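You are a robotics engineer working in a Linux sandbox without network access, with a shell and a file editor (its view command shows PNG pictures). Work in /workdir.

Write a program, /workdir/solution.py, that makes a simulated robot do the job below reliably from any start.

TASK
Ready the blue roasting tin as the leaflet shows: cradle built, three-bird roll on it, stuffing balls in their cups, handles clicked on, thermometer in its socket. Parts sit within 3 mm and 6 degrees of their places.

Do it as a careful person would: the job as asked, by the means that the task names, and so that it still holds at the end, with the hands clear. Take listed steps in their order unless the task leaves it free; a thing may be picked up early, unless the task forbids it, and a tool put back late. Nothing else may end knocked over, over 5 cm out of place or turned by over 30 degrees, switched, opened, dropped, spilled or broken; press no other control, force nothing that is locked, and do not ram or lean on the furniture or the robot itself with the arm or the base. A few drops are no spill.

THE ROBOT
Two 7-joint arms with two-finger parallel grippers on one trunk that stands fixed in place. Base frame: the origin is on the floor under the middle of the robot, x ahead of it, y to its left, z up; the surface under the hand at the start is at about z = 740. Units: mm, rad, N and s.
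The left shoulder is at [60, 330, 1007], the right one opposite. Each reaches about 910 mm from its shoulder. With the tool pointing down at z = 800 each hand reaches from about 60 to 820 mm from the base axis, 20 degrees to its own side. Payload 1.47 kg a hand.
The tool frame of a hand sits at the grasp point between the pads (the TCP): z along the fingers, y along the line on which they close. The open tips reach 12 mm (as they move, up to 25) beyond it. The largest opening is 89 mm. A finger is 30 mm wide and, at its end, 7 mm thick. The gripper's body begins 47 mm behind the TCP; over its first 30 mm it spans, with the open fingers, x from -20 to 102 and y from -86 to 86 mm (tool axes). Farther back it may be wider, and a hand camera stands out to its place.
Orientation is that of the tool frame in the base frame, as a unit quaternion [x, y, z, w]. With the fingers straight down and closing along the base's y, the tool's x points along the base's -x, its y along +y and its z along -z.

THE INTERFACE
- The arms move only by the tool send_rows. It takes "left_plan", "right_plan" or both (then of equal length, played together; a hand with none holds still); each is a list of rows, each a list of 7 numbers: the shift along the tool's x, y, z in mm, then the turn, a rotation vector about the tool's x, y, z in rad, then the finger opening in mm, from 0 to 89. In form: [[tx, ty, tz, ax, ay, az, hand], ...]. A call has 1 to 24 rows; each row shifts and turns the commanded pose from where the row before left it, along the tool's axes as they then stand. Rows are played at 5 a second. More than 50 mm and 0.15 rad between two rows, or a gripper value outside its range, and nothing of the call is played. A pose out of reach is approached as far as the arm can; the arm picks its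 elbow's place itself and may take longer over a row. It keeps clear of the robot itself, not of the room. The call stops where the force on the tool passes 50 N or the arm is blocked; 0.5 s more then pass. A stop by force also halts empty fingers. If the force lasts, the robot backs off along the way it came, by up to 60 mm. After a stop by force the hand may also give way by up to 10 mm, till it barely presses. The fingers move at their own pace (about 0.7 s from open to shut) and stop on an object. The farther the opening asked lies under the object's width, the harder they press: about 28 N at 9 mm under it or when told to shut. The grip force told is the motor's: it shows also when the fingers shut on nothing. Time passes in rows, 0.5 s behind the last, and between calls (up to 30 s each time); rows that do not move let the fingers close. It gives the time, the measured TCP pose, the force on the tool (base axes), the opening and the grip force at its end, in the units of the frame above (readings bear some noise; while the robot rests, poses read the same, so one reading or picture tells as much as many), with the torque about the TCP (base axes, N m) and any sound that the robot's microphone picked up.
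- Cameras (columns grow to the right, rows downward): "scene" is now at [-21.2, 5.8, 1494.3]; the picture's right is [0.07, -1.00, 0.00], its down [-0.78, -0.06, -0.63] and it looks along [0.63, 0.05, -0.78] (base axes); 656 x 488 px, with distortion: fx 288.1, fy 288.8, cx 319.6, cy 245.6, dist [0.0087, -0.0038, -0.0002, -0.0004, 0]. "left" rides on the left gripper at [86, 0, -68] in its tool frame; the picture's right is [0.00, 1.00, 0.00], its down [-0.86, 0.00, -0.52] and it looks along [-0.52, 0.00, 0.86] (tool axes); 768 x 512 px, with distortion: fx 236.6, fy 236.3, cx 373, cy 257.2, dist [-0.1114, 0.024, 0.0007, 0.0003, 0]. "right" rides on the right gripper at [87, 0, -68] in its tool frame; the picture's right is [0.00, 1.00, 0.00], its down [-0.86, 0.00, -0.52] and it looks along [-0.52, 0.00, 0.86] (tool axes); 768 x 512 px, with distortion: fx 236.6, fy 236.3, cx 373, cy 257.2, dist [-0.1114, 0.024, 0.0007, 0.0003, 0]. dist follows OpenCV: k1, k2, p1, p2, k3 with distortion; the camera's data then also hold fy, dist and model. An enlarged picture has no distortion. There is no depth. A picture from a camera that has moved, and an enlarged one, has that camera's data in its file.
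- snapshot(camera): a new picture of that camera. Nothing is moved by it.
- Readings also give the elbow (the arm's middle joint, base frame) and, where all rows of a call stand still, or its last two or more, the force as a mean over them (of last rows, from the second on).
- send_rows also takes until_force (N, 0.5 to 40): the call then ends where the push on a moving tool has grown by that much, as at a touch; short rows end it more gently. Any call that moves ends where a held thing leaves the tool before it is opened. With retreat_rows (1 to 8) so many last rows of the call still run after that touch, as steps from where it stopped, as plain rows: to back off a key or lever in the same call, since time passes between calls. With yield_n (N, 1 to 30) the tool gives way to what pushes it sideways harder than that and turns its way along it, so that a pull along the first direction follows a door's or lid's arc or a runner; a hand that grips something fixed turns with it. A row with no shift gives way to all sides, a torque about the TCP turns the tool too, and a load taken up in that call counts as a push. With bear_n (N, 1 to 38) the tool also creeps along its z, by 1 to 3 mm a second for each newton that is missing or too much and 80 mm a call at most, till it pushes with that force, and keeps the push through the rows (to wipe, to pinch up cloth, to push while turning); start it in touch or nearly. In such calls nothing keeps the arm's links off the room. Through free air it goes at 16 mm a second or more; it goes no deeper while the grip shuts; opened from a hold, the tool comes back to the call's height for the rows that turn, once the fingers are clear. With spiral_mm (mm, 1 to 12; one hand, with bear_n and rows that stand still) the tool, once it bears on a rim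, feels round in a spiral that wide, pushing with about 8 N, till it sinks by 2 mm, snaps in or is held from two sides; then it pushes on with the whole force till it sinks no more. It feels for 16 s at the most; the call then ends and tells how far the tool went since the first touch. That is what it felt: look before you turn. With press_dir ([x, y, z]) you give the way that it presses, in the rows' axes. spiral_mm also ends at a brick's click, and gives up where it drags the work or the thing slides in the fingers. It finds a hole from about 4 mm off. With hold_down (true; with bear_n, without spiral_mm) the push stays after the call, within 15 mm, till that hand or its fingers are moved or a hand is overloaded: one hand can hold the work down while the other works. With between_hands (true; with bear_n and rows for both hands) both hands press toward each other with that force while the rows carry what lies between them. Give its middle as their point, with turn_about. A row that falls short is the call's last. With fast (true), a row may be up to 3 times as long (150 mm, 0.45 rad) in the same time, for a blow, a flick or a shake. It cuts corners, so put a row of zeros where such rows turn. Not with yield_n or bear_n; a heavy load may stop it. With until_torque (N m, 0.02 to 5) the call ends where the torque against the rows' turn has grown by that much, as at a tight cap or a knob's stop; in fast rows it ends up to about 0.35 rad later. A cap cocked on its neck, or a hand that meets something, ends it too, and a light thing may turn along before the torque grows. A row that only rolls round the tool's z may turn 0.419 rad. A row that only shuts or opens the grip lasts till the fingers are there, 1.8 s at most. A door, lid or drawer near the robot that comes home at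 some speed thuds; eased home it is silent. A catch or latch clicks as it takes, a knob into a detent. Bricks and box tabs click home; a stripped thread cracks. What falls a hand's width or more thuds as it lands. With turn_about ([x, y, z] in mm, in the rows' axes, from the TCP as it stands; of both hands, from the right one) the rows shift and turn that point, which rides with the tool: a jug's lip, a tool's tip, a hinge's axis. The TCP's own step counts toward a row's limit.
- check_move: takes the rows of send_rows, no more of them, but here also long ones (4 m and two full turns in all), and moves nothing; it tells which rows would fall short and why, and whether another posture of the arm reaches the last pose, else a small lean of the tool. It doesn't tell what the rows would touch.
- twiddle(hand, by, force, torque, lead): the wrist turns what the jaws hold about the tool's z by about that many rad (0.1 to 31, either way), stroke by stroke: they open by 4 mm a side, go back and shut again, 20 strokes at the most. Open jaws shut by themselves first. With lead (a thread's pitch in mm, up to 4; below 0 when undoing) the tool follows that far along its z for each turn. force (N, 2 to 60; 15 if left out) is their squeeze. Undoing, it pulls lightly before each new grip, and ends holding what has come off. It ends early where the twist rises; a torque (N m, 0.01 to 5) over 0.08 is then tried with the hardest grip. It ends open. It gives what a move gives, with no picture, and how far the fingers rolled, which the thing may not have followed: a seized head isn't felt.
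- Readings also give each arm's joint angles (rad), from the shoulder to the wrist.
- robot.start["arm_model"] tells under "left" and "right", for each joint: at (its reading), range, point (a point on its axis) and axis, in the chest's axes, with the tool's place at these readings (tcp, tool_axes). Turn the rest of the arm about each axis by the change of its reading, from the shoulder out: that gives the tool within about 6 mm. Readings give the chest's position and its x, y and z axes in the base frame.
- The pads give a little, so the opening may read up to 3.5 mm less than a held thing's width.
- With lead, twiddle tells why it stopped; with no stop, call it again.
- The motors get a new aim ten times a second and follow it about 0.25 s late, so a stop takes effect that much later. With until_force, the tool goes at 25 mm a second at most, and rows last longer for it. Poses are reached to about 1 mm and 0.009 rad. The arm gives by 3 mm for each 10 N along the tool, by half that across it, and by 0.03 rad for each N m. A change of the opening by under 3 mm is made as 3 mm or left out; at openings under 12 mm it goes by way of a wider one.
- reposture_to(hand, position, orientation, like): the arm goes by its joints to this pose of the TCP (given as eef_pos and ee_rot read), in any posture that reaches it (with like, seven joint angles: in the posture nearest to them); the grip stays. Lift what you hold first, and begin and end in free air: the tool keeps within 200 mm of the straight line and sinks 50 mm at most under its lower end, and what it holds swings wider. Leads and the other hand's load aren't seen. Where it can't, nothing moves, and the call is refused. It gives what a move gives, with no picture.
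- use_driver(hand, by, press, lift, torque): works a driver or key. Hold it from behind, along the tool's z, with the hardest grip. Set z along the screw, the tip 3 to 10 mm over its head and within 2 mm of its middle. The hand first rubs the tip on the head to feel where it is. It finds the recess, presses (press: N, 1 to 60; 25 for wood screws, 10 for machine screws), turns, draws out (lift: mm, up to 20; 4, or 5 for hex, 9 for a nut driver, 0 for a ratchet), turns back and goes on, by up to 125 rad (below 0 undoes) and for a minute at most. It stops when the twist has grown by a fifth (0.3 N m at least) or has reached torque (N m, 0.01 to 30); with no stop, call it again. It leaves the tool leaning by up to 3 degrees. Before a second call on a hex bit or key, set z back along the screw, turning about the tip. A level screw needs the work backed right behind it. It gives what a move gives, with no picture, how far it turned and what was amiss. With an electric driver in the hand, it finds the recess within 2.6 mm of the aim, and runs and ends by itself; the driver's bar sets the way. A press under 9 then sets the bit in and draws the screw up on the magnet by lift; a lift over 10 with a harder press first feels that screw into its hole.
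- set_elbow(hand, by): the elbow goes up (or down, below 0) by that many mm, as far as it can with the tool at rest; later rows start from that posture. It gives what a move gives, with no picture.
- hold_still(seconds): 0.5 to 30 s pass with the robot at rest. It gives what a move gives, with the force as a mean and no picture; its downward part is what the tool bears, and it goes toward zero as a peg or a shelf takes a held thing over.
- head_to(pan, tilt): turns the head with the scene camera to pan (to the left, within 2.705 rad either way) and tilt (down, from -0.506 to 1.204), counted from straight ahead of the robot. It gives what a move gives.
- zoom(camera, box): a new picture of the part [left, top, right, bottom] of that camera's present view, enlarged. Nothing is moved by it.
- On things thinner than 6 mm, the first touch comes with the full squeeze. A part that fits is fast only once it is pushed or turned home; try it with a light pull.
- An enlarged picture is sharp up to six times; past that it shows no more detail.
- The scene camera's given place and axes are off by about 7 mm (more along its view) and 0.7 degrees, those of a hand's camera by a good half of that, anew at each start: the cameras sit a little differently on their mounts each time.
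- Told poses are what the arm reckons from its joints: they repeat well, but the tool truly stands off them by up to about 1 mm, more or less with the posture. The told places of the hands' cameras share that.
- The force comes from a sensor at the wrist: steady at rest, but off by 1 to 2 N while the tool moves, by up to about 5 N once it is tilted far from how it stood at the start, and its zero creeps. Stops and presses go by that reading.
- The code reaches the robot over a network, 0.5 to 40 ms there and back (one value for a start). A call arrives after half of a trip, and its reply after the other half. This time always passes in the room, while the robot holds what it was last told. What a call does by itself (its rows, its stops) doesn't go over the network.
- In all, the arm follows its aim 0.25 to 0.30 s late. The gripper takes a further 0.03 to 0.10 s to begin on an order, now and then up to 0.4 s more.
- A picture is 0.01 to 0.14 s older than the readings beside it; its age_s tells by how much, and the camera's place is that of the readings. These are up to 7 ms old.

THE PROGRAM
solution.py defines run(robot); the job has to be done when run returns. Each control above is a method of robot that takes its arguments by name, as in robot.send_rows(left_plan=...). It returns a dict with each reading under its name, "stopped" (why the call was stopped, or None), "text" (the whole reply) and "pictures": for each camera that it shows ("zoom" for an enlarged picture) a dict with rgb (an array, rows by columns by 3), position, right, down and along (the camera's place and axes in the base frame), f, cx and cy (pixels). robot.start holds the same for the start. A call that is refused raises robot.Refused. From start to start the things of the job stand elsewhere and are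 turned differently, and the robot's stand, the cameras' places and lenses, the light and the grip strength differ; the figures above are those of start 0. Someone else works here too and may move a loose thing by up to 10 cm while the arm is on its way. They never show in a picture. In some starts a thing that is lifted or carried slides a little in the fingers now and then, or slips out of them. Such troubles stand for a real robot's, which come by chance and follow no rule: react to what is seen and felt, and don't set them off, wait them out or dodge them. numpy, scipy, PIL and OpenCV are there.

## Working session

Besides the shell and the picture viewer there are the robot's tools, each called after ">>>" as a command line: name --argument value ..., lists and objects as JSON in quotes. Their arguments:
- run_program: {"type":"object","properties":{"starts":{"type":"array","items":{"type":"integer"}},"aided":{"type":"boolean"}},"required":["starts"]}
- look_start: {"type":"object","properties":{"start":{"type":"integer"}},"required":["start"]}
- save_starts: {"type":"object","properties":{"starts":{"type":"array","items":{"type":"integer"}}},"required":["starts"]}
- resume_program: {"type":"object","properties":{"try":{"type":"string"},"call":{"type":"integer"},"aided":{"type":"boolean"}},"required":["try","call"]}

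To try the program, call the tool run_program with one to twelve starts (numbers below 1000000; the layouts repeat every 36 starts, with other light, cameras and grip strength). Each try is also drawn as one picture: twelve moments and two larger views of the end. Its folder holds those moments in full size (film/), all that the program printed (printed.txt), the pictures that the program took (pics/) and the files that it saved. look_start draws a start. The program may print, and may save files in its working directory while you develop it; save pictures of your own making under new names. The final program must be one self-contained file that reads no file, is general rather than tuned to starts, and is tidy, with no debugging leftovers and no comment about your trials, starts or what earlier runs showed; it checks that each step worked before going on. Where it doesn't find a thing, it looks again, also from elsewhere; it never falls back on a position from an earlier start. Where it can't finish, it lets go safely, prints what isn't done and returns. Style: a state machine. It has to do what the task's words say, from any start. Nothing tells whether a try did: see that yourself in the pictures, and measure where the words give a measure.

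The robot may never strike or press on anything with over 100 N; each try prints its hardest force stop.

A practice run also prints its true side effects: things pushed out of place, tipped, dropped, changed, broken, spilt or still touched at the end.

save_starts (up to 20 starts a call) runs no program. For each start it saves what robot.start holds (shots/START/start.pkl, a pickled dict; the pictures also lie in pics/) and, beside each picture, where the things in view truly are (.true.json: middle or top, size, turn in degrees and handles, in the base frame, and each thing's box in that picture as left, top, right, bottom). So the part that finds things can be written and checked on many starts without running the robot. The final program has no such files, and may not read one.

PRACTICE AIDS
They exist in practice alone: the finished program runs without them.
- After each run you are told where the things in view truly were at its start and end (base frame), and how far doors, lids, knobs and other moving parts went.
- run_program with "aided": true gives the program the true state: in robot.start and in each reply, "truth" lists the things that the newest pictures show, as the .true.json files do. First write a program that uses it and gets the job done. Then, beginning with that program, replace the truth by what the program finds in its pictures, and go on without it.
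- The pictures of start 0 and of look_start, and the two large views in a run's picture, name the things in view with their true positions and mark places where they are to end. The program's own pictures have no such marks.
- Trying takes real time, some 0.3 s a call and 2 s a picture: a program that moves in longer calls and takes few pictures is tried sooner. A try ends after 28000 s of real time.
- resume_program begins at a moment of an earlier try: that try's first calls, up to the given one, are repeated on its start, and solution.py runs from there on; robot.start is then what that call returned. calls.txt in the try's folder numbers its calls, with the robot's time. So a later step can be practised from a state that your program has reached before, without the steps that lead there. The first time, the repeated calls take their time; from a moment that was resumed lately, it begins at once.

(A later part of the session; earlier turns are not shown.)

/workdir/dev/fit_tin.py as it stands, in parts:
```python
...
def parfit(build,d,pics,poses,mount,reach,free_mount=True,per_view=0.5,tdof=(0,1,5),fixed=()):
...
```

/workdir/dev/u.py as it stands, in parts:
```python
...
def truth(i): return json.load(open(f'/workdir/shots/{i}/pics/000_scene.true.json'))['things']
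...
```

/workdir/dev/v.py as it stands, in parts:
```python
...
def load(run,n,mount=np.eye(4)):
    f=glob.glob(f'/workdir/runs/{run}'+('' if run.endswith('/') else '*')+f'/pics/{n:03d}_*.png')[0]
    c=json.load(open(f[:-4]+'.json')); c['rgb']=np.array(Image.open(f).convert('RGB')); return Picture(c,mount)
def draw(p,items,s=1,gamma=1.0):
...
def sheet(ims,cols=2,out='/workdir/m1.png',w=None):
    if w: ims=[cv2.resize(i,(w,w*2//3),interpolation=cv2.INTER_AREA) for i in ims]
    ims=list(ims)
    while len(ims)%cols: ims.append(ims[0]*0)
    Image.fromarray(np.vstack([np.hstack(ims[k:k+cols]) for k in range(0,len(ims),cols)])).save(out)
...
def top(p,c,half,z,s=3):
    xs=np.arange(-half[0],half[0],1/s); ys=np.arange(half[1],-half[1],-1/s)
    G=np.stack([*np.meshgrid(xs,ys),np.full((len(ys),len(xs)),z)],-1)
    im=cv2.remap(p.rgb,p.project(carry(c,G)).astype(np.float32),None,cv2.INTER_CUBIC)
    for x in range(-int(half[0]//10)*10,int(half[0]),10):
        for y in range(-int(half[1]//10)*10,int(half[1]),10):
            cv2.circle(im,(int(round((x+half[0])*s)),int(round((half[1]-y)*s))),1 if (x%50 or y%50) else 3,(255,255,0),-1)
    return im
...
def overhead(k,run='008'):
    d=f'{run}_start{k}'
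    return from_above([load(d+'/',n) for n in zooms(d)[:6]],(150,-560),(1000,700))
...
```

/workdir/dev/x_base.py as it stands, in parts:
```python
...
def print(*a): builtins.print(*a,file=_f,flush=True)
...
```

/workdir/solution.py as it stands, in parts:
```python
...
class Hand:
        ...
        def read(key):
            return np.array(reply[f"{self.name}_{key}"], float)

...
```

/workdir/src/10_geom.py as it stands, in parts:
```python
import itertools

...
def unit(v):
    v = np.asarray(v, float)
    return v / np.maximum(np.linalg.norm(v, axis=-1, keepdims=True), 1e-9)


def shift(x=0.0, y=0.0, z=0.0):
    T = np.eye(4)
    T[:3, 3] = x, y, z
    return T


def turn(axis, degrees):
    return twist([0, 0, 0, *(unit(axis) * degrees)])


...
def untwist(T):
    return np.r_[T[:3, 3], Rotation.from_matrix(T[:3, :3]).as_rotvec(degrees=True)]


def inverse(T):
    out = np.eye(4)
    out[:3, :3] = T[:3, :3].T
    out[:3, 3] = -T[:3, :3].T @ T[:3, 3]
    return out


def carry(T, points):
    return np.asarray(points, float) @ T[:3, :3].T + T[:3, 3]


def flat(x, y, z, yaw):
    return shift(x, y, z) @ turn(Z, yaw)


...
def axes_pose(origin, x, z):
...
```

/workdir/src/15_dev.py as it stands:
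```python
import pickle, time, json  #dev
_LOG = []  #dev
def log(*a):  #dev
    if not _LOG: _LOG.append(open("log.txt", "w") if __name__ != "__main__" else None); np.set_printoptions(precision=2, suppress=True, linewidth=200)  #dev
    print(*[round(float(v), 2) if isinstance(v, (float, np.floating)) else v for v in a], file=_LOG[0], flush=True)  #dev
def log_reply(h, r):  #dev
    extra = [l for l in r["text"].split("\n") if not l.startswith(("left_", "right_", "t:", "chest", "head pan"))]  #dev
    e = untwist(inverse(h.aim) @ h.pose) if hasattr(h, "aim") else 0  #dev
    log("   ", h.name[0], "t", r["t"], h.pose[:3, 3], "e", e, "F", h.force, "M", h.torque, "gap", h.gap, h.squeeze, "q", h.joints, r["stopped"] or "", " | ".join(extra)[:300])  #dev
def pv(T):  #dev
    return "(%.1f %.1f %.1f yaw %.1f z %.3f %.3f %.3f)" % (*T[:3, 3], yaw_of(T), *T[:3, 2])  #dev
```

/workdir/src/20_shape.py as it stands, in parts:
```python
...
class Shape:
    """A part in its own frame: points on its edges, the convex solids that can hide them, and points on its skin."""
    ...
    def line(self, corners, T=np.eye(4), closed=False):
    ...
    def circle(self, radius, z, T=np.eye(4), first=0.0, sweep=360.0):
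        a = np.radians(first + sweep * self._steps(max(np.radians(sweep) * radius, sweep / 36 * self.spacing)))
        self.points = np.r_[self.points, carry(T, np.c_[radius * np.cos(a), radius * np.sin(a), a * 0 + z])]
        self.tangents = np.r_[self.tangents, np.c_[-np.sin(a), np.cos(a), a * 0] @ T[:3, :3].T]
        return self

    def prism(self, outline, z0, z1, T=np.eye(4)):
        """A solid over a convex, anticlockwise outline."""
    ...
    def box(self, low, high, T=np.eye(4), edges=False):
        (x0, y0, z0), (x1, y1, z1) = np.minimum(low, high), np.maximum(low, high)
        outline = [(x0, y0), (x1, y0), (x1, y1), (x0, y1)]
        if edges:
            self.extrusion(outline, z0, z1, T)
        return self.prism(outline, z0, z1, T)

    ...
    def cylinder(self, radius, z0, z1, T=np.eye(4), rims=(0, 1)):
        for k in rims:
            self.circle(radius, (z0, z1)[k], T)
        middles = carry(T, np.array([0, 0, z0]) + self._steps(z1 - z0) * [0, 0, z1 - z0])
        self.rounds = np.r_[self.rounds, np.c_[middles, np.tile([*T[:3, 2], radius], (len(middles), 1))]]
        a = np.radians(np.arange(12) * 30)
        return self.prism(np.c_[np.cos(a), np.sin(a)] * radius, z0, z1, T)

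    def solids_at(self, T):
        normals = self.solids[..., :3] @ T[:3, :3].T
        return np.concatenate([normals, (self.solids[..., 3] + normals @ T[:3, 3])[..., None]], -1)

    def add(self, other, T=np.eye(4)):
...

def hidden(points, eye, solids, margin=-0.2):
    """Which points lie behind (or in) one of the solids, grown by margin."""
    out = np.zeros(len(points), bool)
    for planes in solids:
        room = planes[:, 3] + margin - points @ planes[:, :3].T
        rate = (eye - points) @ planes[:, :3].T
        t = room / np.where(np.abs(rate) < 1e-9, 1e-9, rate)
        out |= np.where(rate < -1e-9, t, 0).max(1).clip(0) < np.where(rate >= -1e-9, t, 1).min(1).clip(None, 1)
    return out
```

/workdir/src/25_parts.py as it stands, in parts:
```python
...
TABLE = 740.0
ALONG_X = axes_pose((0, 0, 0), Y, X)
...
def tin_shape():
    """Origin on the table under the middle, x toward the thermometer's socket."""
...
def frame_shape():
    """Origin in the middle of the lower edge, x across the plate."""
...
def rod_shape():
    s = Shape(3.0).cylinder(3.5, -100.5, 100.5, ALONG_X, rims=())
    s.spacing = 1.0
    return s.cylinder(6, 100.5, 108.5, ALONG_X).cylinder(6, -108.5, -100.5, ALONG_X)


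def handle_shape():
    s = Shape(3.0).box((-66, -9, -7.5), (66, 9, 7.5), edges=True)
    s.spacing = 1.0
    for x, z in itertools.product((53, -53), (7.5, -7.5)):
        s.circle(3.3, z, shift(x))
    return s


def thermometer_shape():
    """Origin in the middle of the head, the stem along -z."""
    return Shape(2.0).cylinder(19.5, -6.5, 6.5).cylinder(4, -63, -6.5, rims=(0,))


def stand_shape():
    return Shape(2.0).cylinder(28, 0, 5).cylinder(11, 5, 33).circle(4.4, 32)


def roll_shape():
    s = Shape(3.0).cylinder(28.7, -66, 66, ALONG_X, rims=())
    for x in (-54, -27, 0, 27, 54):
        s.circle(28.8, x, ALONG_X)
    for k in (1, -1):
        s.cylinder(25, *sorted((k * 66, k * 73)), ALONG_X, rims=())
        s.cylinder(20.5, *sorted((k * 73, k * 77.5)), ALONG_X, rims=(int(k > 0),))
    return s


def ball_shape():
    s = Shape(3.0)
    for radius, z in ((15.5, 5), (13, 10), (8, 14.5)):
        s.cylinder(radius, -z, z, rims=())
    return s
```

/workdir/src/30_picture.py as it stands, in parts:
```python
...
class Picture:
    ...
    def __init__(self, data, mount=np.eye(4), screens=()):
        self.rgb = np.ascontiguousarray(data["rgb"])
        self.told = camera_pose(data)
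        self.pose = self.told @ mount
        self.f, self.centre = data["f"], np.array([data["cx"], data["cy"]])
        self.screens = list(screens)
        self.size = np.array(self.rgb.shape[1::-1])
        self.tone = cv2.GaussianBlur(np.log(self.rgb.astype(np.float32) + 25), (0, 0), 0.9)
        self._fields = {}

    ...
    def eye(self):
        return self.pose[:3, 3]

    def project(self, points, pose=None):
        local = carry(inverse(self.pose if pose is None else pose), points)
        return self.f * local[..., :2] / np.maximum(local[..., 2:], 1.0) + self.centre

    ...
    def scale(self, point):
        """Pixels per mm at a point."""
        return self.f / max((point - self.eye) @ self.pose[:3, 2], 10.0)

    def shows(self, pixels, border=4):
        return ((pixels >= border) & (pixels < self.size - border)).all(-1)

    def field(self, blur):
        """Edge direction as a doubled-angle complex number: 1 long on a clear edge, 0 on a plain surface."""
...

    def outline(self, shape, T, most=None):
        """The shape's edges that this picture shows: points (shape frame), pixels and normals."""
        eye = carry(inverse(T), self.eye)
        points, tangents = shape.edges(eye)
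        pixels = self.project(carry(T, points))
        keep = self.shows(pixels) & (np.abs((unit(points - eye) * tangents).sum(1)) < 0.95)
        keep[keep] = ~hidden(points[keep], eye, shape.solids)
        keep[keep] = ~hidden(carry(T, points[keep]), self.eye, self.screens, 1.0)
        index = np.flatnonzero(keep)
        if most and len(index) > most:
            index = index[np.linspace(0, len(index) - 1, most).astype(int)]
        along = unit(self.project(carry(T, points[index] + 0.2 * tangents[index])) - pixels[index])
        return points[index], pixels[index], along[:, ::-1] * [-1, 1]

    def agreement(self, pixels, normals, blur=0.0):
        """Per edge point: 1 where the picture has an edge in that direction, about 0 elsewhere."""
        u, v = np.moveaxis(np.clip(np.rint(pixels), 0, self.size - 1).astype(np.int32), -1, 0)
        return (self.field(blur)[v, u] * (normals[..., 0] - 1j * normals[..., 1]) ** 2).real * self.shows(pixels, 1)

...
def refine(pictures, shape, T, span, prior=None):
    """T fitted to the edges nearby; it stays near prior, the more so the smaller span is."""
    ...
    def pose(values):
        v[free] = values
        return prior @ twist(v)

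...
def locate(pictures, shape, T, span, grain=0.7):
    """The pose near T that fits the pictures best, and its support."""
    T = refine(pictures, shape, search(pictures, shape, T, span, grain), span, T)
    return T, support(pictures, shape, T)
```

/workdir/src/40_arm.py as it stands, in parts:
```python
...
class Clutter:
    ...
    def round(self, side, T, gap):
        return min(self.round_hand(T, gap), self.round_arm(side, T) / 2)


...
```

View /workdir/m1.png

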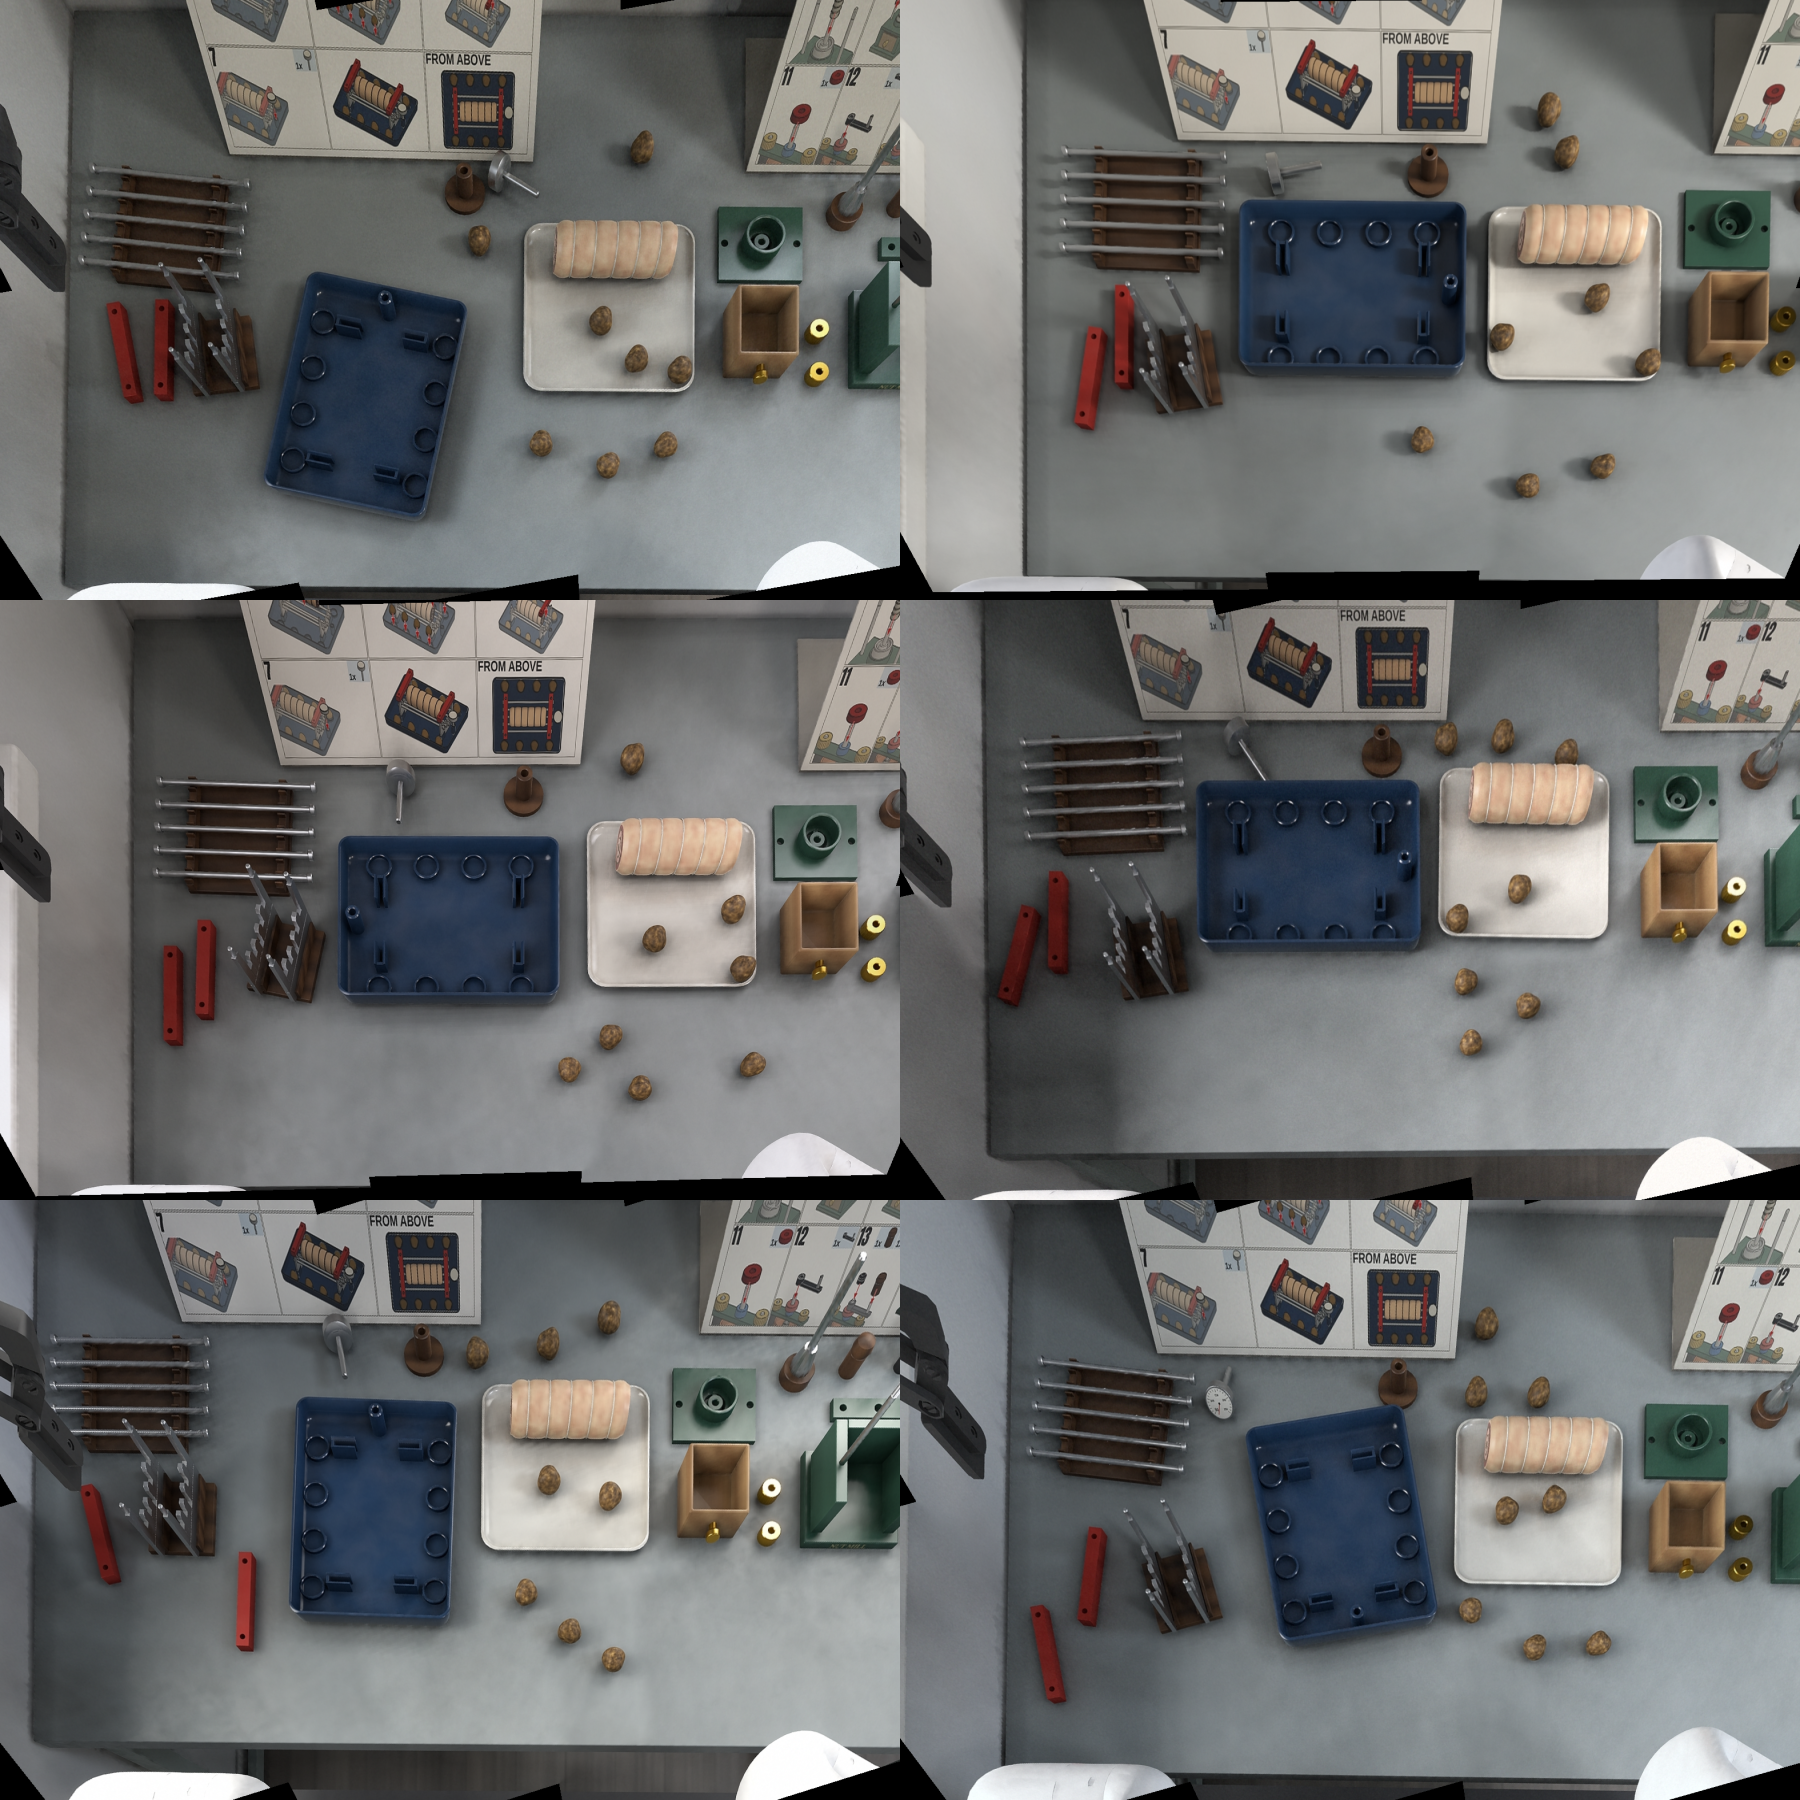

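```bash
cd /workdir; cat > /tmp/t.py <<'E'
import sys; sys.path.insert(0,'/workdir/dev')
from v import *
from fit_tin import parfit
import u
tr=u.truth(2); print([t['centre'] for t in tr if 'roll' in t['name'] or 'ball' in t['name']])
pics=[load('006',n) for n in (93,98,103,107)]
def roll(d):
    s=Shape(3).cylinder(d['r'],-62,62,ALONG_X,rims=())
    for x in (-2,-1,0,1,2): s.circle(d['rs'],x*d['p'],ALONG_X)
    for k in (1,-1):
        s.circle(d['re'],k*d['l'],ALONG_X); s.prism(20*np.c_[np.cos(np.arange(12)*np.pi/6),np.sin(np.arange(12)*np.pi/6)],-77,77,ALONG_X)
    return s
c=[t['centre'] for t in tr if 'roll' in t['name']][0]
d=dict(r=28.7,rs=28.5,p=27,re=20.5,l=77.5); T=flat(*c,-90)
for p in pics:
    Ti,sup=locate([p],roll(d),T,[8,8,0,0,0,2]); print(pv(Ti),sup); p.pose=T@inverse(Ti)@p.pose
for reach in (2,1.5,1,0.8): d,(T,),M,pv_,e=parfit(roll,d,pics,[T],np.eye(4),reach,per_view=2)
print({k:round(float(v),2) for k,v in d.items()},pv(T),untwist(M),pv_)
ims=[top(pics[3],flat(*c,-90),(110,73),0,4)[:584,:876],draw(pics[2],[(roll(d),T)]),top(pics[3],flat(c[0]-70,c[1],740,-90),(140,93),12,3),top(pics[2],flat(c[0]-70,c[1],740,-90),(140,93),12,3)]
sheet(ims,2,w=750)
def tray(d):
    s=Shape(3)
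    for k in (1,-1): s.line([(-90,k*d['b'],d['z']),(90,k*d['b'],d['z'])]).line([(k*d['a'],-90,d['z']),(k*d['a'],90,d['z'])])
    return s
d=dict(a=120,b=120,z=12); T2,sup=locate(pics,tray(d),flat(c[0]-70,c[1],740,-90),[15,15,4,0,0,1]); print(pv(T2),sup)
for reach in (3,2,1.5,1,0.8): d,(T2,),M,pv_,e=parfit(tray,d,pics,[T2],M,reach,free_mount=False,per_view=0.3)
print(d,pv(T2))
for k in (0,4,5,6,7,10):
    p=overhead(k); t=u.truth(k)
    tin,sup=locate([p],tin_shape(),flat(*t[0]['centre'][:2],740,t[0]['yaw']),[25,25,0,0,0,2]); off=tin[:3,3]-[*t[0]['centre'][:2],740]
    tone=cv2.GaussianBlur(p.tone,(0,0),2); ch=np.dstack([tone[...,0]-tone[...,2],tone[...,1]-(tone[...,0]+tone[...,2])/2,tone.mean(2)]); m=np.median(ch.reshape(-1,3),0); ch-=m
    def at(P): u_,v_=p.project(np.array(P)+off).astype(int); return ch[v_,u_]
    r=[x['centre'] for x in t if 'roll' in x['name']][0]; ro=[x['centre'] for x in t if 'rod' in x['name']][0]
    red=ch.reshape(-1,3)[np.argsort(ch[...,1].ravel())[2500]]
    print(k,off[:2],round(sup,2),'med',m,'tin',at(t[0]['centre']),'roll',at(r),'ball',np.median([at(x['centre']) for x in t if 'ball' in x['name']],0),'rack',at(np.add(ro,[17,0,-11])),'tray',at(np.add(r,[-50,30,-28])),'red',red)
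E
rm -f m1.png; python3 /tmp/t.py
```

```text
[[629.0, -240.0, 772.0], [370.0, 68.0, 755.0], [732.0, -185.0, 755.0], [539.0, -215.0, 759.0], [397.0, -317.0, 755.0], [496.0, -306.0, 759.0], [313.0, -100.0, 755.0], [750.0, -302.0, 755.0]]
(627.8 -234.0 772.0 yaw -90.1 z 0.000 0.000 1.000) 0.540359176216136
(622.8 -237.5 772.0 yaw -90.4 z 0.000 0.000 1.000) 0.5633083743154291
(633.8 -239.5 772.0 yaw -90.0 z 0.000 0.000 1.000) 0.5989852498328652
(627.6 -234.3 772.0 yaw -89.9 z 0.000 0.000 1.000) 0.5533850488491048
{'r': 28.32, 'rs': 27.26, 'p': 27.48, 're': 19.68, 'l': 78.33} (628.6 -238.8 772.0 yaw -90.9 z 0.000 0.000 1.000) [ 4.67 -1.29 -2.61 -0.35  0.11  0.96] [[ 0.06  0.11  0.04]
 [ 0.06 -0.35 -0.11]
 [-0.35 -0.05  0.01]
 [ 0.23  0.29  0.1 ]]
(565.7 -233.5 738.1 yaw -90.9 z 0.000 0.000 1.000) 0.6065548559752405
{'a': np.float64(118.00399959381267), 'b': np.float64(119.59129528090853), 'z': np.float64(12.893751698683165)} (566.0 -235.3 738.1 yaw -90.9 z 0.000 0.000 1.000)
0 [-11.76  14.59] 0.62 med [0.09 0.02 4.86] tin [-0.52 -0.   -0.47] roll [ 0.3  -0.01  0.43] ball [ 0.54  0.04 -0.14] rack [ 0.05 -0.02 -0.35] tray [ 0.11 -0.    0.44] red [ 0.71 -0.34 -0.68]
4 [6.67 2.88] 0.69 med [0.   0.01 4.97] tin [-0.45 -0.02 -0.54] roll [ 0.32 -0.01  0.38] ball [ 0.44  0.02 -0.33] rack [ 0.03 -0.01 -0.06] tray [ 0.09 -0.    0.37] red [ 0.93 -0.4  -0.48]
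5 [-13.48   5.22] 0.72 med [ 0.   -0.    4.95] tin [-0.43 -0.02 -0.51] roll [ 0.31 -0.01  0.34] ball [ 0.51  0.03 -0.26] rack [ 0.31 -0.04 -0.81] tray [ 0.08 -0.    0.38] red [ 0.9  -0.39 -0.61]
6 [-9.72 14.31] 0.71 med [-0.02  0.    4.81] tin [-0.5  -0.01 -0.46] roll [ 0.35 -0.02  0.48] ball [0.45 0.03 0.06] rack [ 0.31 -0.03 -0.74] tray [ 0.1  -0.    0.53] red [ 0.9  -0.38 -0.74]
7 [-5.47 -2.84] 0.75 med [-0.03  0.01  4.82] tin [-0.52 -0.01 -0.39] roll [ 0.25 -0.01  0.48] ball [ 0.49  0.03 -0.21] rack [-0.03 -0.02 -0.04] tray [ 0.11 -0.    0.41] red [ 0.92 -0.4  -0.24]
10 [-1.79 -3.87] 0.62 med [-0.06  0.01  4.9 ] tin [-0.47 -0.02 -0.48] roll [ 0.31 -0.01  0.42] ball [ 0.48  0.02 -0.14] rack [ 0.02 -0.02 -0.13] tray [ 0.13 -0.    0.25] red [ 0.96 -0.4  -0.63]
```

View /workdir/m1.png

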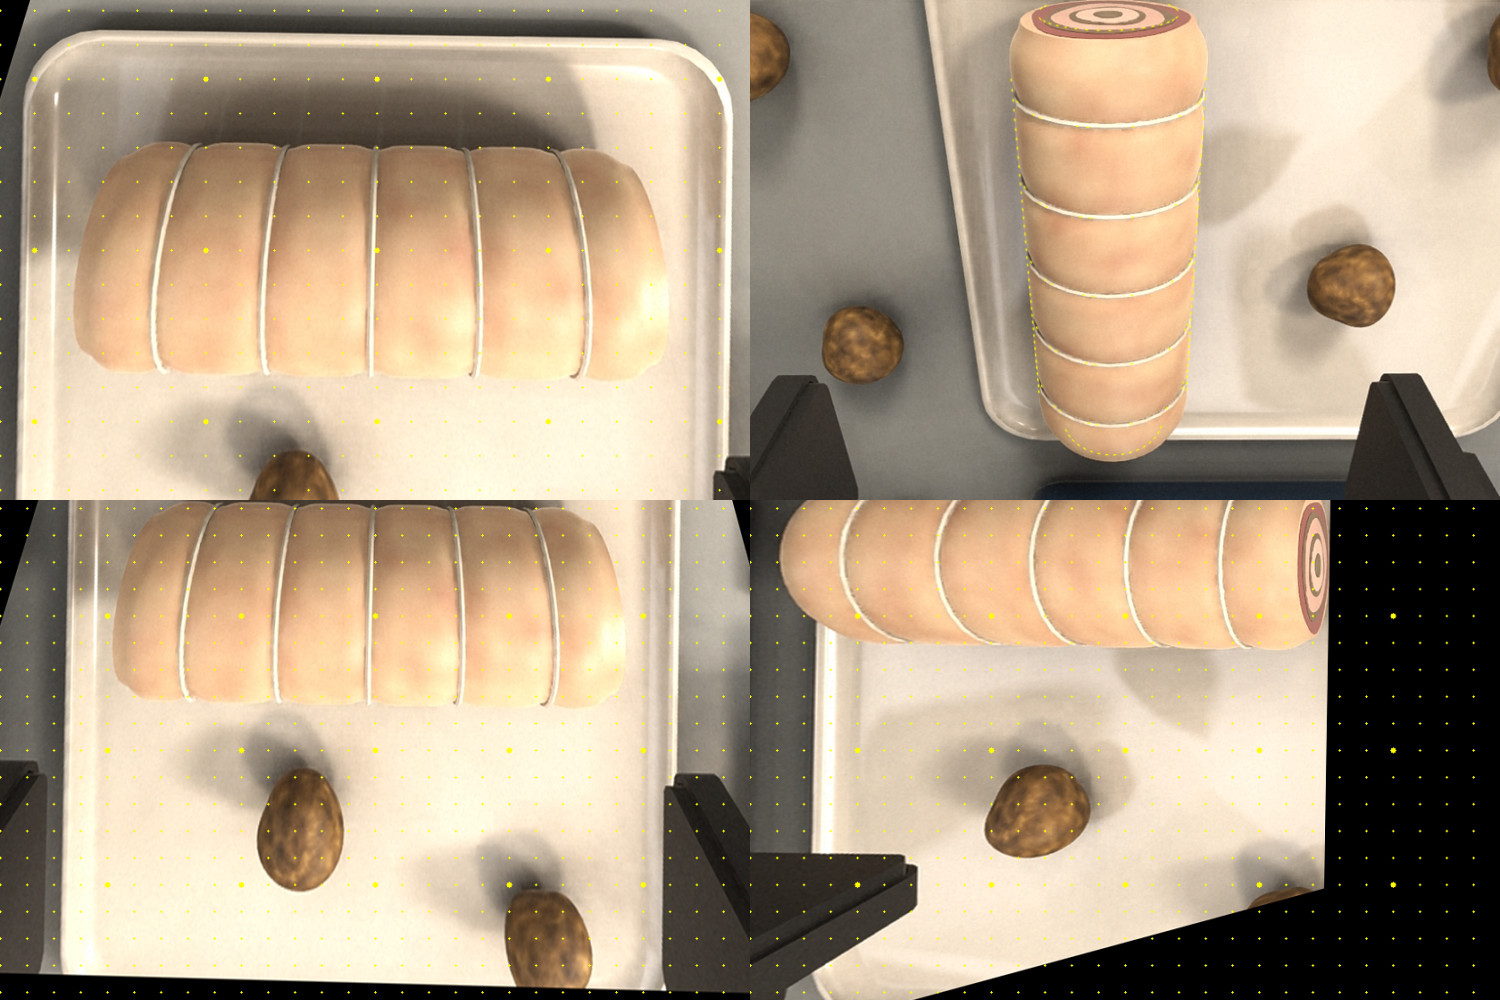

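```bash
cd /workdir; cat > /tmp/t.py <<'E'
import sys; sys.path.insert(0,'/workdir/dev')
from v import *
M=np.load('dev/mount2L.npy')
ims=[]
for n,T,z in ((55,flat(675,361,740,-85),8),(60,flat(675,361,740,-85),8),(37,flat(507,277,740,-86),8),(44,flat(507,277,740,-86),8)):
    p=load('006',n,M); im=top(p,T,(120,100) if n>50 else (72,60),z,3 if n>50 else 5); ims.append((255*(im/255.)**0.55).astype(np.uint8)[:600,:720])
sheet(ims,2)
E
rm -f m1.png; python3 /tmp/t.py
```

```text
(no output)
```

View /workdir/m1.png

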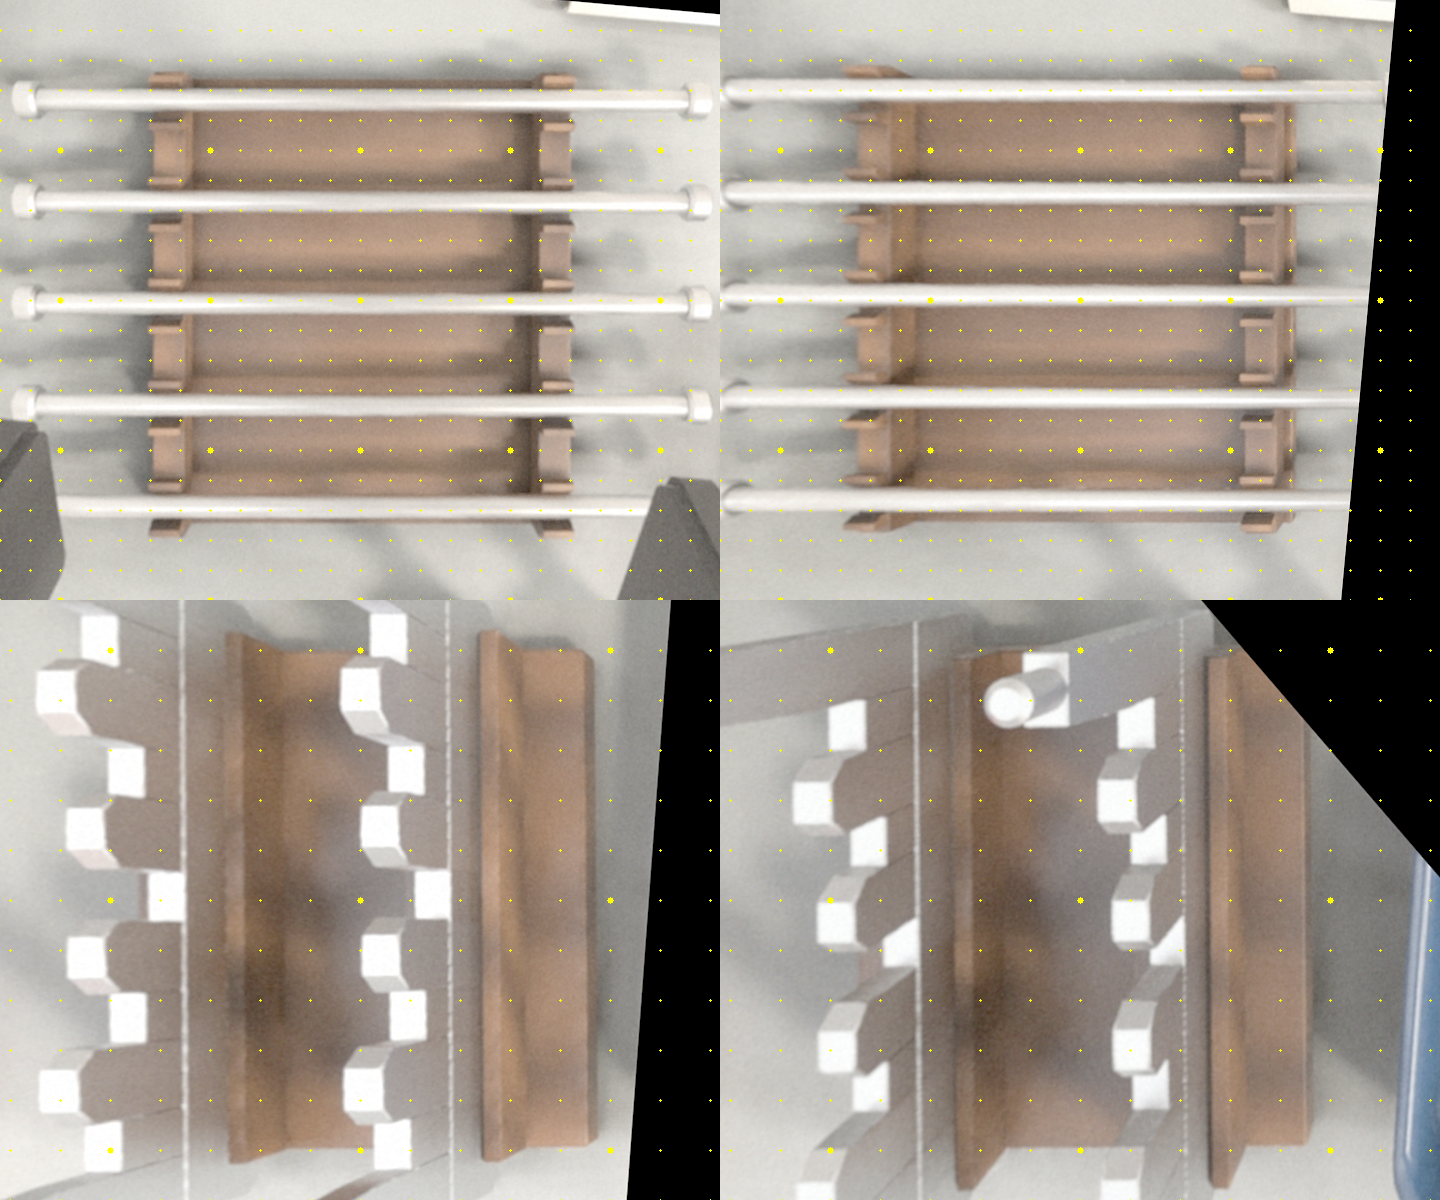

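```bash
cd /workdir; python3 - <<'E'
p='src/25_parts.py'; s=open(p).read()
i=s.index('def roll_shape')
s=s[:i]+'''def roll_shape():
    s = Shape(3.0).cylinder(28.4, -66, 66, ALONG_X, rims=()).cylinder(25.5, -73, 73, ALONG_X, rims=())
    s.rounds = s.rounds[s.rounds[:, 6] > 28]
    for x in (-55, -27.5, 0, 27.5, 55):
        s.circle(28.3, x, ALONG_X)
    return s.cylinder(22.3, -77.5, -73, ALONG_X, rims=(0,)).cylinder(22.3, 73, 77.5, ALONG_X, rims=(1,))


def tray_shape():
    s = Shape(4.0)
    for k in (1, -1):
        s.line([(-100, k * 119, 11), (100, k * 119, 11)]).line([(k * 119, -100, 11), (k * 119, 100, 11)])
    s.skin = np.r_[s.points, s.points * [0.96, 0.96, 0.8]]
    return s


def leaflet_shape():
    """Origin in the middle of the lower edge; the board leans back toward +x."""
    return Shape(5.0, 12.0).box((0, -210, 0), (3, 210, 300), turn(Y, 15.6), edges=True)


def room_shape():
    """Origin on the table's near left corner; its skin is the side wall with the window sill, and the back wall."""
    s = Shape(6.0).line([(0, -900, 0), (0, 0, 0), (807, 0, 0), (807, -200, 0)])
    s.skin = (Shape(mesh=16.0).prism([(-400, 0), (807, 0), (807, 0.1)], 0, 640).box((-400, -68, 225), (807, 0, 255))
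              .prism([(807, 0), (807, -1000), (807.1, 0)], 0, 400)).skin
    return s


'''
open(p,'w').write(s)
p='src/20_shape.py'; s=open(p).read()
s=s.replace('''def hidden(''','''class Sphere(Shape):
    def __init__(self, radius):
        super().__init__()
        self.radius = radius
        for z in (0.3, 0.65, 0.95):
            self.cylinder(radius * np.sqrt(1.05 - z * z), -z * radius, z * radius, rims=())
        self.skin = unit(self.skin) * radius

    def edges(self, eye):
        sine = self.radius / np.linalg.norm(eye)
        rim = Shape(2.0).circle(self.radius * np.sqrt(1 - sine ** 2), self.radius * sine,
                                axes_pose((0, 0, 0), np.cross(eye, (0.1, 1, 0)), eye))
        return rim.points, rim.tangents


def hidden(''')
open(p,'w').write(s)
E
cat > src/27_kinds.py <<'E'
@dataclass(eq=False)
class Kind:
    """A sort of thing. rests are the ways it lies on a floor at z = 0; turned by period it looks the same."""

    name: str
    shape: Shape
    rests: list
    period: float
    colour: str = ""
    proof: float = 0.4
    count: int = 1


@dataclass(eq=False)
class Thing:
    kind: Kind
    pose: np.ndarray

    @property
    def skin(self):
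        return carry(self.pose, self.kind.shape.skin)

    @property
    def solids(self):
        return self.kind.shape.solids_at(self.pose)


ROOM = Kind("table", room_shape(), [np.eye(4)], 360)
LEAFLET = Kind("leaflet", leaflet_shape(), [np.eye(4)], 360)
TIN = Kind("tin", tin_shape(), [np.eye(4)], 180, "blue")
TRAY = Kind("tray", tray_shape(), [np.eye(4)], 90, "white")
STAND = Kind("stand", stand_shape(), [np.eye(4)], 0, "brown")
FRAME = Kind("frame", frame_shape(), [shift(0, 0, 8)], 180, count=2)
ROD = Kind("rod", rod_shape(), [shift(0, 0, 19.5)], 180, count=5)
ROLL = Kind("roll", roll_shape(), [shift(0, 0, 28.3)], 180, "skin")
BALL = Kind("ball", Sphere(15.5), [shift(0, 0, 15.3)], 0, "crust", count=8)
HANDLE = Kind("handle", handle_shape(), [shift(0, 0, 7.5)], 180, "red", count=2)
THERMOMETER = Kind("thermometer", thermometer_shape(), [shift(0, 0, 19.4) @ turn(Y, 90)], 360)


E
sed -i 's/^import itertools$/import itertools\nfrom dataclasses import dataclass/' src/10_geom.py
cat > src/35_find.py <<'E'
# ---------------------------------------------------------------- finding things on the table

class Overview:
    """A picture from above, with colour masks and a record of what in it is accounted for."""

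    def __init__(self, picture):
        self.picture = picture
        seen = cv2.erode(picture.rgb.max(2).clip(0, 1), np.ones((9, 9))) > 0
        red, green, blue = np.moveaxis(cv2.GaussianBlur(picture.tone, (0, 0), 1.2), 2, 0)
        tints = np.stack([red - blue, green - (red + blue) / 2, (red + green + blue) / 3])
        plain = seen & (np.abs(tints[0] - np.median(tints[0][seen])) < 0.1)
        warm, green, light = tints - np.median(tints[:, plain], axis=1)[:, None, None]
        colours = {
            "blue": cv2.morphologyEx((warm < -0.25).astype(np.uint8), cv2.MORPH_CLOSE, np.ones((110, 110))) > 0,
            "white": cv2.morphologyEx((light > 0.15).astype(np.uint8), cv2.MORPH_CLOSE, np.ones((50, 50))) > 0,
            "red": (green < -0.17) & (warm > 0.35),
            "brown": (warm > 0.13) & (green > -0.17) & (green < -0.005) & (light < -0.1),
            "crust": (warm > 0.2) & (green > -0.03) & (green < 0.11) & (light < 0.35),
            "skin": (warm > 0.17) & (np.abs(green) < 0.07) & (light > 0.05),
            "any": (np.abs(warm) > 0.17) | (np.abs(green) > 0.07),
            "": cv2.dilate((np.abs(picture.field(1)) > 0.35).astype(np.uint8), np.ones((15, 15))) > 0}
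        self.masks = {name: mask & seen for name, mask in colours.items()}
        self.free = seen.astype(np.uint8)
        picture.field(0)[~seen] = 0
        picture.fields = {0: picture.field(0)}

    def sample(self, mask, points):
        pixels = self.picture.project(points)
        u, v = np.moveaxis(np.clip(np.rint(pixels), 0, self.picture.size - 1).astype(np.int32), -1, 0)
        return mask[v, u].astype(bool) & self.picture.shows(pixels, 0)

    def cover(self, thing):
        """Marks the part of the picture that the thing takes up."""
        hull = cv2.convexHull(self.picture.project(thing.skin).astype(np.int32))
        cv2.fillConvexPoly(self.free, hull, 0)
        cv2.polylines(self.free, [hull], True, 0, 5)

    def leads(self, kind, low, high):
        """Rough poses between low and high at which the picture looks like this kind of thing, the best first."""
        picture, shape = self.picture, kind.shape
        middle, size = shape.skin.mean(0), np.ptp(shape.skin, axis=0).max()
        step = max(3.0, size / 55)
        yaws = np.linspace(0, kind.period, int(np.radians(kind.period) * size / 2.5 / step) + 1, endpoint=False)
        grid = np.stack(np.meshgrid(np.arange(low[0], high[0], step), np.arange(low[1], high[1], step), [TABLE]), -1)
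        grid, leads = grid.reshape(-1, 3), []
        for rest in kind.rests:
            height = carry(rest, middle)[2]
            seeds = grid[self.sample(self.masks[kind.colour] & self.free, grid + [0, 0, height])]
            tiles = np.floor((seeds[:, :2] - low) / 260) @ [100, 1]
            for tile, yaw in itertools.product(np.unique(tiles), yaws):
                spots = seeds[tiles == tile]
                T = turn(Z, yaw) @ rest
                T = shift(*spots.mean(0)) @ shift(*-carry(T, middle)[:2]) @ T
                offsets = (spots - spots.mean(0))[:, None]
                points, _, normals = picture.outline(shape, T, 70, framed=False)
                scores = picture.agreement(picture.project(carry(T, points) + offsets), normals,
                                           0.4 * step * picture.scale(spots[0])).sum(1) / max(len(points), 1)
                if kind.colour:
                    inner = carry(T, 0.85 * shape.skin[::len(shape.skin) // 30] + 0.15 * middle)
                    scores *= self.sample(self.masks[kind.colour], inner + offsets).mean(1)
                for _ in range(min(kind.count + 1, 6 if kind.period else 9)):
                    k = scores.argmax()
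                    leads.append((scores[k], shift(*offsets[k, 0]) @ T))
                    scores[np.linalg.norm(offsets[:, 0] - offsets[k, 0], axis=1) < 14] = -1
        return [T for score, T in sorted(leads, key=lambda lead: -lead[0]) if score > 0.25 * kind.proof]

    def hunt(self, kind, low, high, count=1, others=()):
        """Up to count things of a kind that stand clear of each other and of the others."""
        found, tried = [], []
        for T in self.leads(kind, np.array(low, float), np.array(high, float)):
            if len(tried) >= 2 * count + 3:
                break
            if any(overlap(Thing(kind, T), thing) for thing in tried + list(others)):
                continue
            span = np.r_[np.abs(T[:3, :3].T @ [4, 0, 0]) + np.abs(T[:3, :3].T @ [0, 4, 0]), 0, 0, 0]
            upward = np.abs(T[2, :3]).argmax()
            span[upward], span[3 + upward] = 0, 4 * bool(kind.period)
            T, proof = locate([self.picture], kind.shape, T, span, 1.0)
            tried.append(Thing(kind, T))
            tried[-1].proof = proof  #dev
            if proof > kind.proof:
                found.append((proof, tried[-1]))
        log(kind.name, [round(float(t.proof), 2) for t in tried])  #dev
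        return [thing for _, thing in sorted(found, key=lambda pair: -pair[0])[:count]]


def overlap(a, b):
    """Whether two things would take up the same room."""
    if np.linalg.norm(a.pose[:3, 3] - b.pose[:3, 3]) > 300:
        return False
    return (cKDTree(b.skin).query(a.skin[::3], distance_upper_bound=6)[0] < 6).mean() > 0.08


E
sed -i 's/self\._fields/self.fields/g' src/30_picture.py
python3 - <<'E'
p='/workdir/src/30_picture.py'; s=open(p).read()
s=s.replace("def outline(self, shape, T, most=None):","def outline(self, shape, T, most=None, framed=True):")
s=s.replace("keep = self.shows(pixels) & (np.abs","keep = (self.shows(pixels) | (not framed)) & (np.abs")
open(p,'w').write(s)
E
cat > /tmp/t.py <<'E'
import sys; sys.path.insert(0,'/workdir/dev')
from v import *
import u
ims=[]
for k in map(int,sys.argv[1:]):
    t0=time.time(); p=overhead(k); o=Overview(p); items=[]; print('==',k); ts=[]
    T,s=locate([p],ROOM.shape,flat(230,590,740,0),[110,130,0,0,0,0],1.5); T=refine([p],ROOM.shape,T,[5,5,0,0,0,1.5]); room=Thing(ROOM,T); items.append(room)
    T2,s2=locate([p],LEAFLET.shape,T@shift(596,-415),[60,60,0,0,0,2],1.5); leaf=Thing(LEAFLET,T2); items.append(leaf); o.cover(leaf)
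    print(pv(T),round(s,2),pv(inverse(T)@T2),round(s2,2))
    lo,hi=(T[0,3]+10,-500),(T[0,3]+790,T[1,3]-10)
    for kind in (TIN,ROLL,BALL,HANDLE,TRAY,STAND,FRAME,ROD,THERMOMETER):
        t1=time.time(); f=o.hunt(kind,lo,hi,kind.count); ts.append(round(time.time()-t1,1))
        for th in f: o.cover(th)
        items+=f
    print(ts,round(time.time()-t0,1))
    ims.append(draw(p,[(t.kind.shape,t.pose) for t in items]))
sheet(ims,2,w=900)
E
rm -f m1.png; python3 /tmp/t.py 1 4 6 10
```

```text
== 1
(172.4 611.3 740.0 yaw -0.4 z 0.000 0.000 1.000) 0.44 (607.8 -442.0 0.0 yaw -1.0 z 0.000 0.000 1.000) 0.8
[3.2, 1.0, 0.2, 0.7, 4.2, 0.0, 9.8, 7.8, 9.5] 37.2
== 4
(183.2 528.5 740.0 yaw 0.1 z 0.000 0.000 1.000) 0.57 (616.1 -430.4 0.0 yaw -0.7 z 0.000 0.000 1.000) 0.82
[3.1, 1.2, 0.2, 0.6, 1.4, 0.1, 9.8, 7.6, 9.2] 34.2
== 6
(215.8 575.3 740.0 yaw 0.4 z 0.000 0.000 1.000) 0.63 (611.2 -433.9 0.0 yaw -0.5 z 0.000 0.000 1.000) 0.83
[2.5, 1.4, 0.2, 0.7, 4.6, 0.1, 9.7, 6.8, 7.0] 33.7
== 10
(181.5 552.2 740.0 yaw -0.0 z 0.000 0.000 1.000) 0.54 (598.4 -417.3 0.0 yaw -1.0 z 0.000 0.000 1.000) 0.76
[3.0, 1.0, 0.2, 0.5, 2.6, 0.1, 8.9, 7.1, 7.8] 31.8
```

```bash
cd /workdir; cat log.txt | tail -36; sed -i 's/open("log.txt", "w") if __name__ != "__main__" else None/open("log.txt", "w") if "OFFLINE" not in globals() else None/' src/15_dev.py; sed -i '1a OFFLINE=1' dev/v.py; rm log.txt
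```

```text
tin [0.71]
roll [0.57]
ball [0.71, 0.73, 0.67, 0.66, 0.66, 0.65, 0.6, 0.49, 0.44, 0.25, 0.26, 0.23, 0.21, 0.41, 0.19]
handle [0.84, 0.82]
tray [0.81, 0.25, 0.75, 0.18, 0.24]
stand [0.74, 0.35]
frame [0.48, 0.54, 0.45, 0.34, 0.31, 0.33, 0.35]
rod [0.64, 0.52, 0.5, 0.54, 0.37, 0.55, 0.36, 0.46, 0.3, 0.33, 0.3, 0.28, 0.29]
thermometer [0.42, 0.39, 0.36, 0.39, 0.39]
tin [0.7]
roll [0.59]
ball [0.62, 0.7, 0.68, 0.63, 0.66, 0.62, 0.69, 0.62, 0.33, 0.38, 0.33, 0.31, 0.26, 0.39, 0.31, 0.27, 0.2]
handle [0.74, 0.77]
tray [0.74]
stand [0.8, 0.42, 0.28]
frame [0.62, 0.55, 0.64, 0.43, 0.58, 0.43, 0.27]
rod [0.7, 0.56, 0.46, 0.55, 0.48, 0.56, 0.4, 0.46, 0.37, 0.37, 0.45, 0.4, 0.35]
thermometer [0.41, 0.38, 0.4, 0.48, 0.38]
tin [0.68]
roll [0.65]
ball [0.75, 0.72, 0.65, 0.64, 0.64, 0.64, 0.55, 0.49, 0.44, 0.31, 0.28, 0.22, 0.21, 0.31, 0.23, 0.29, 0.19, 0.34, 0.21]
handle [0.7, 0.77]
tray [0.62, 0.24, 0.21, 0.22, 0.25]
stand [0.76, 0.41, 0.21]
frame [0.61, 0.57, 0.56, 0.43, 0.34, 0.32, 0.36]
rod [0.51, 0.48, 0.46, 0.47, 0.47, 0.34, 0.33, 0.35, 0.3, 0.3, 0.5, 0.26, 0.32]
thermometer [0.42, 0.41, 0.35, 0.35, 0.36]
tin [0.61]
roll [0.73]
ball [0.78, 0.73, 0.74, 0.71, 0.72, 0.69, 0.68, 0.7, 0.34, 0.22, 0.23, 0.21, 0.22, 0.31, 0.29, 0.38, 0.3, 0.31]
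handle [0.77, 0.72]
tray [0.6, 0.24, 0.74]
stand [0.66, 0.38, 0.26]
frame [0.62, 0.51, 0.49, 0.58, 0.47, 0.35, 0.29]
rod [0.5, 0.41, 0.51, 0.44, 0.43, 0.38, 0.34, 0.36, 0.39, 0.31, 0.35, 0.32, 0.36]
thermometer [0.39, 0.39, 0.36, 0.38, 0.36]
```

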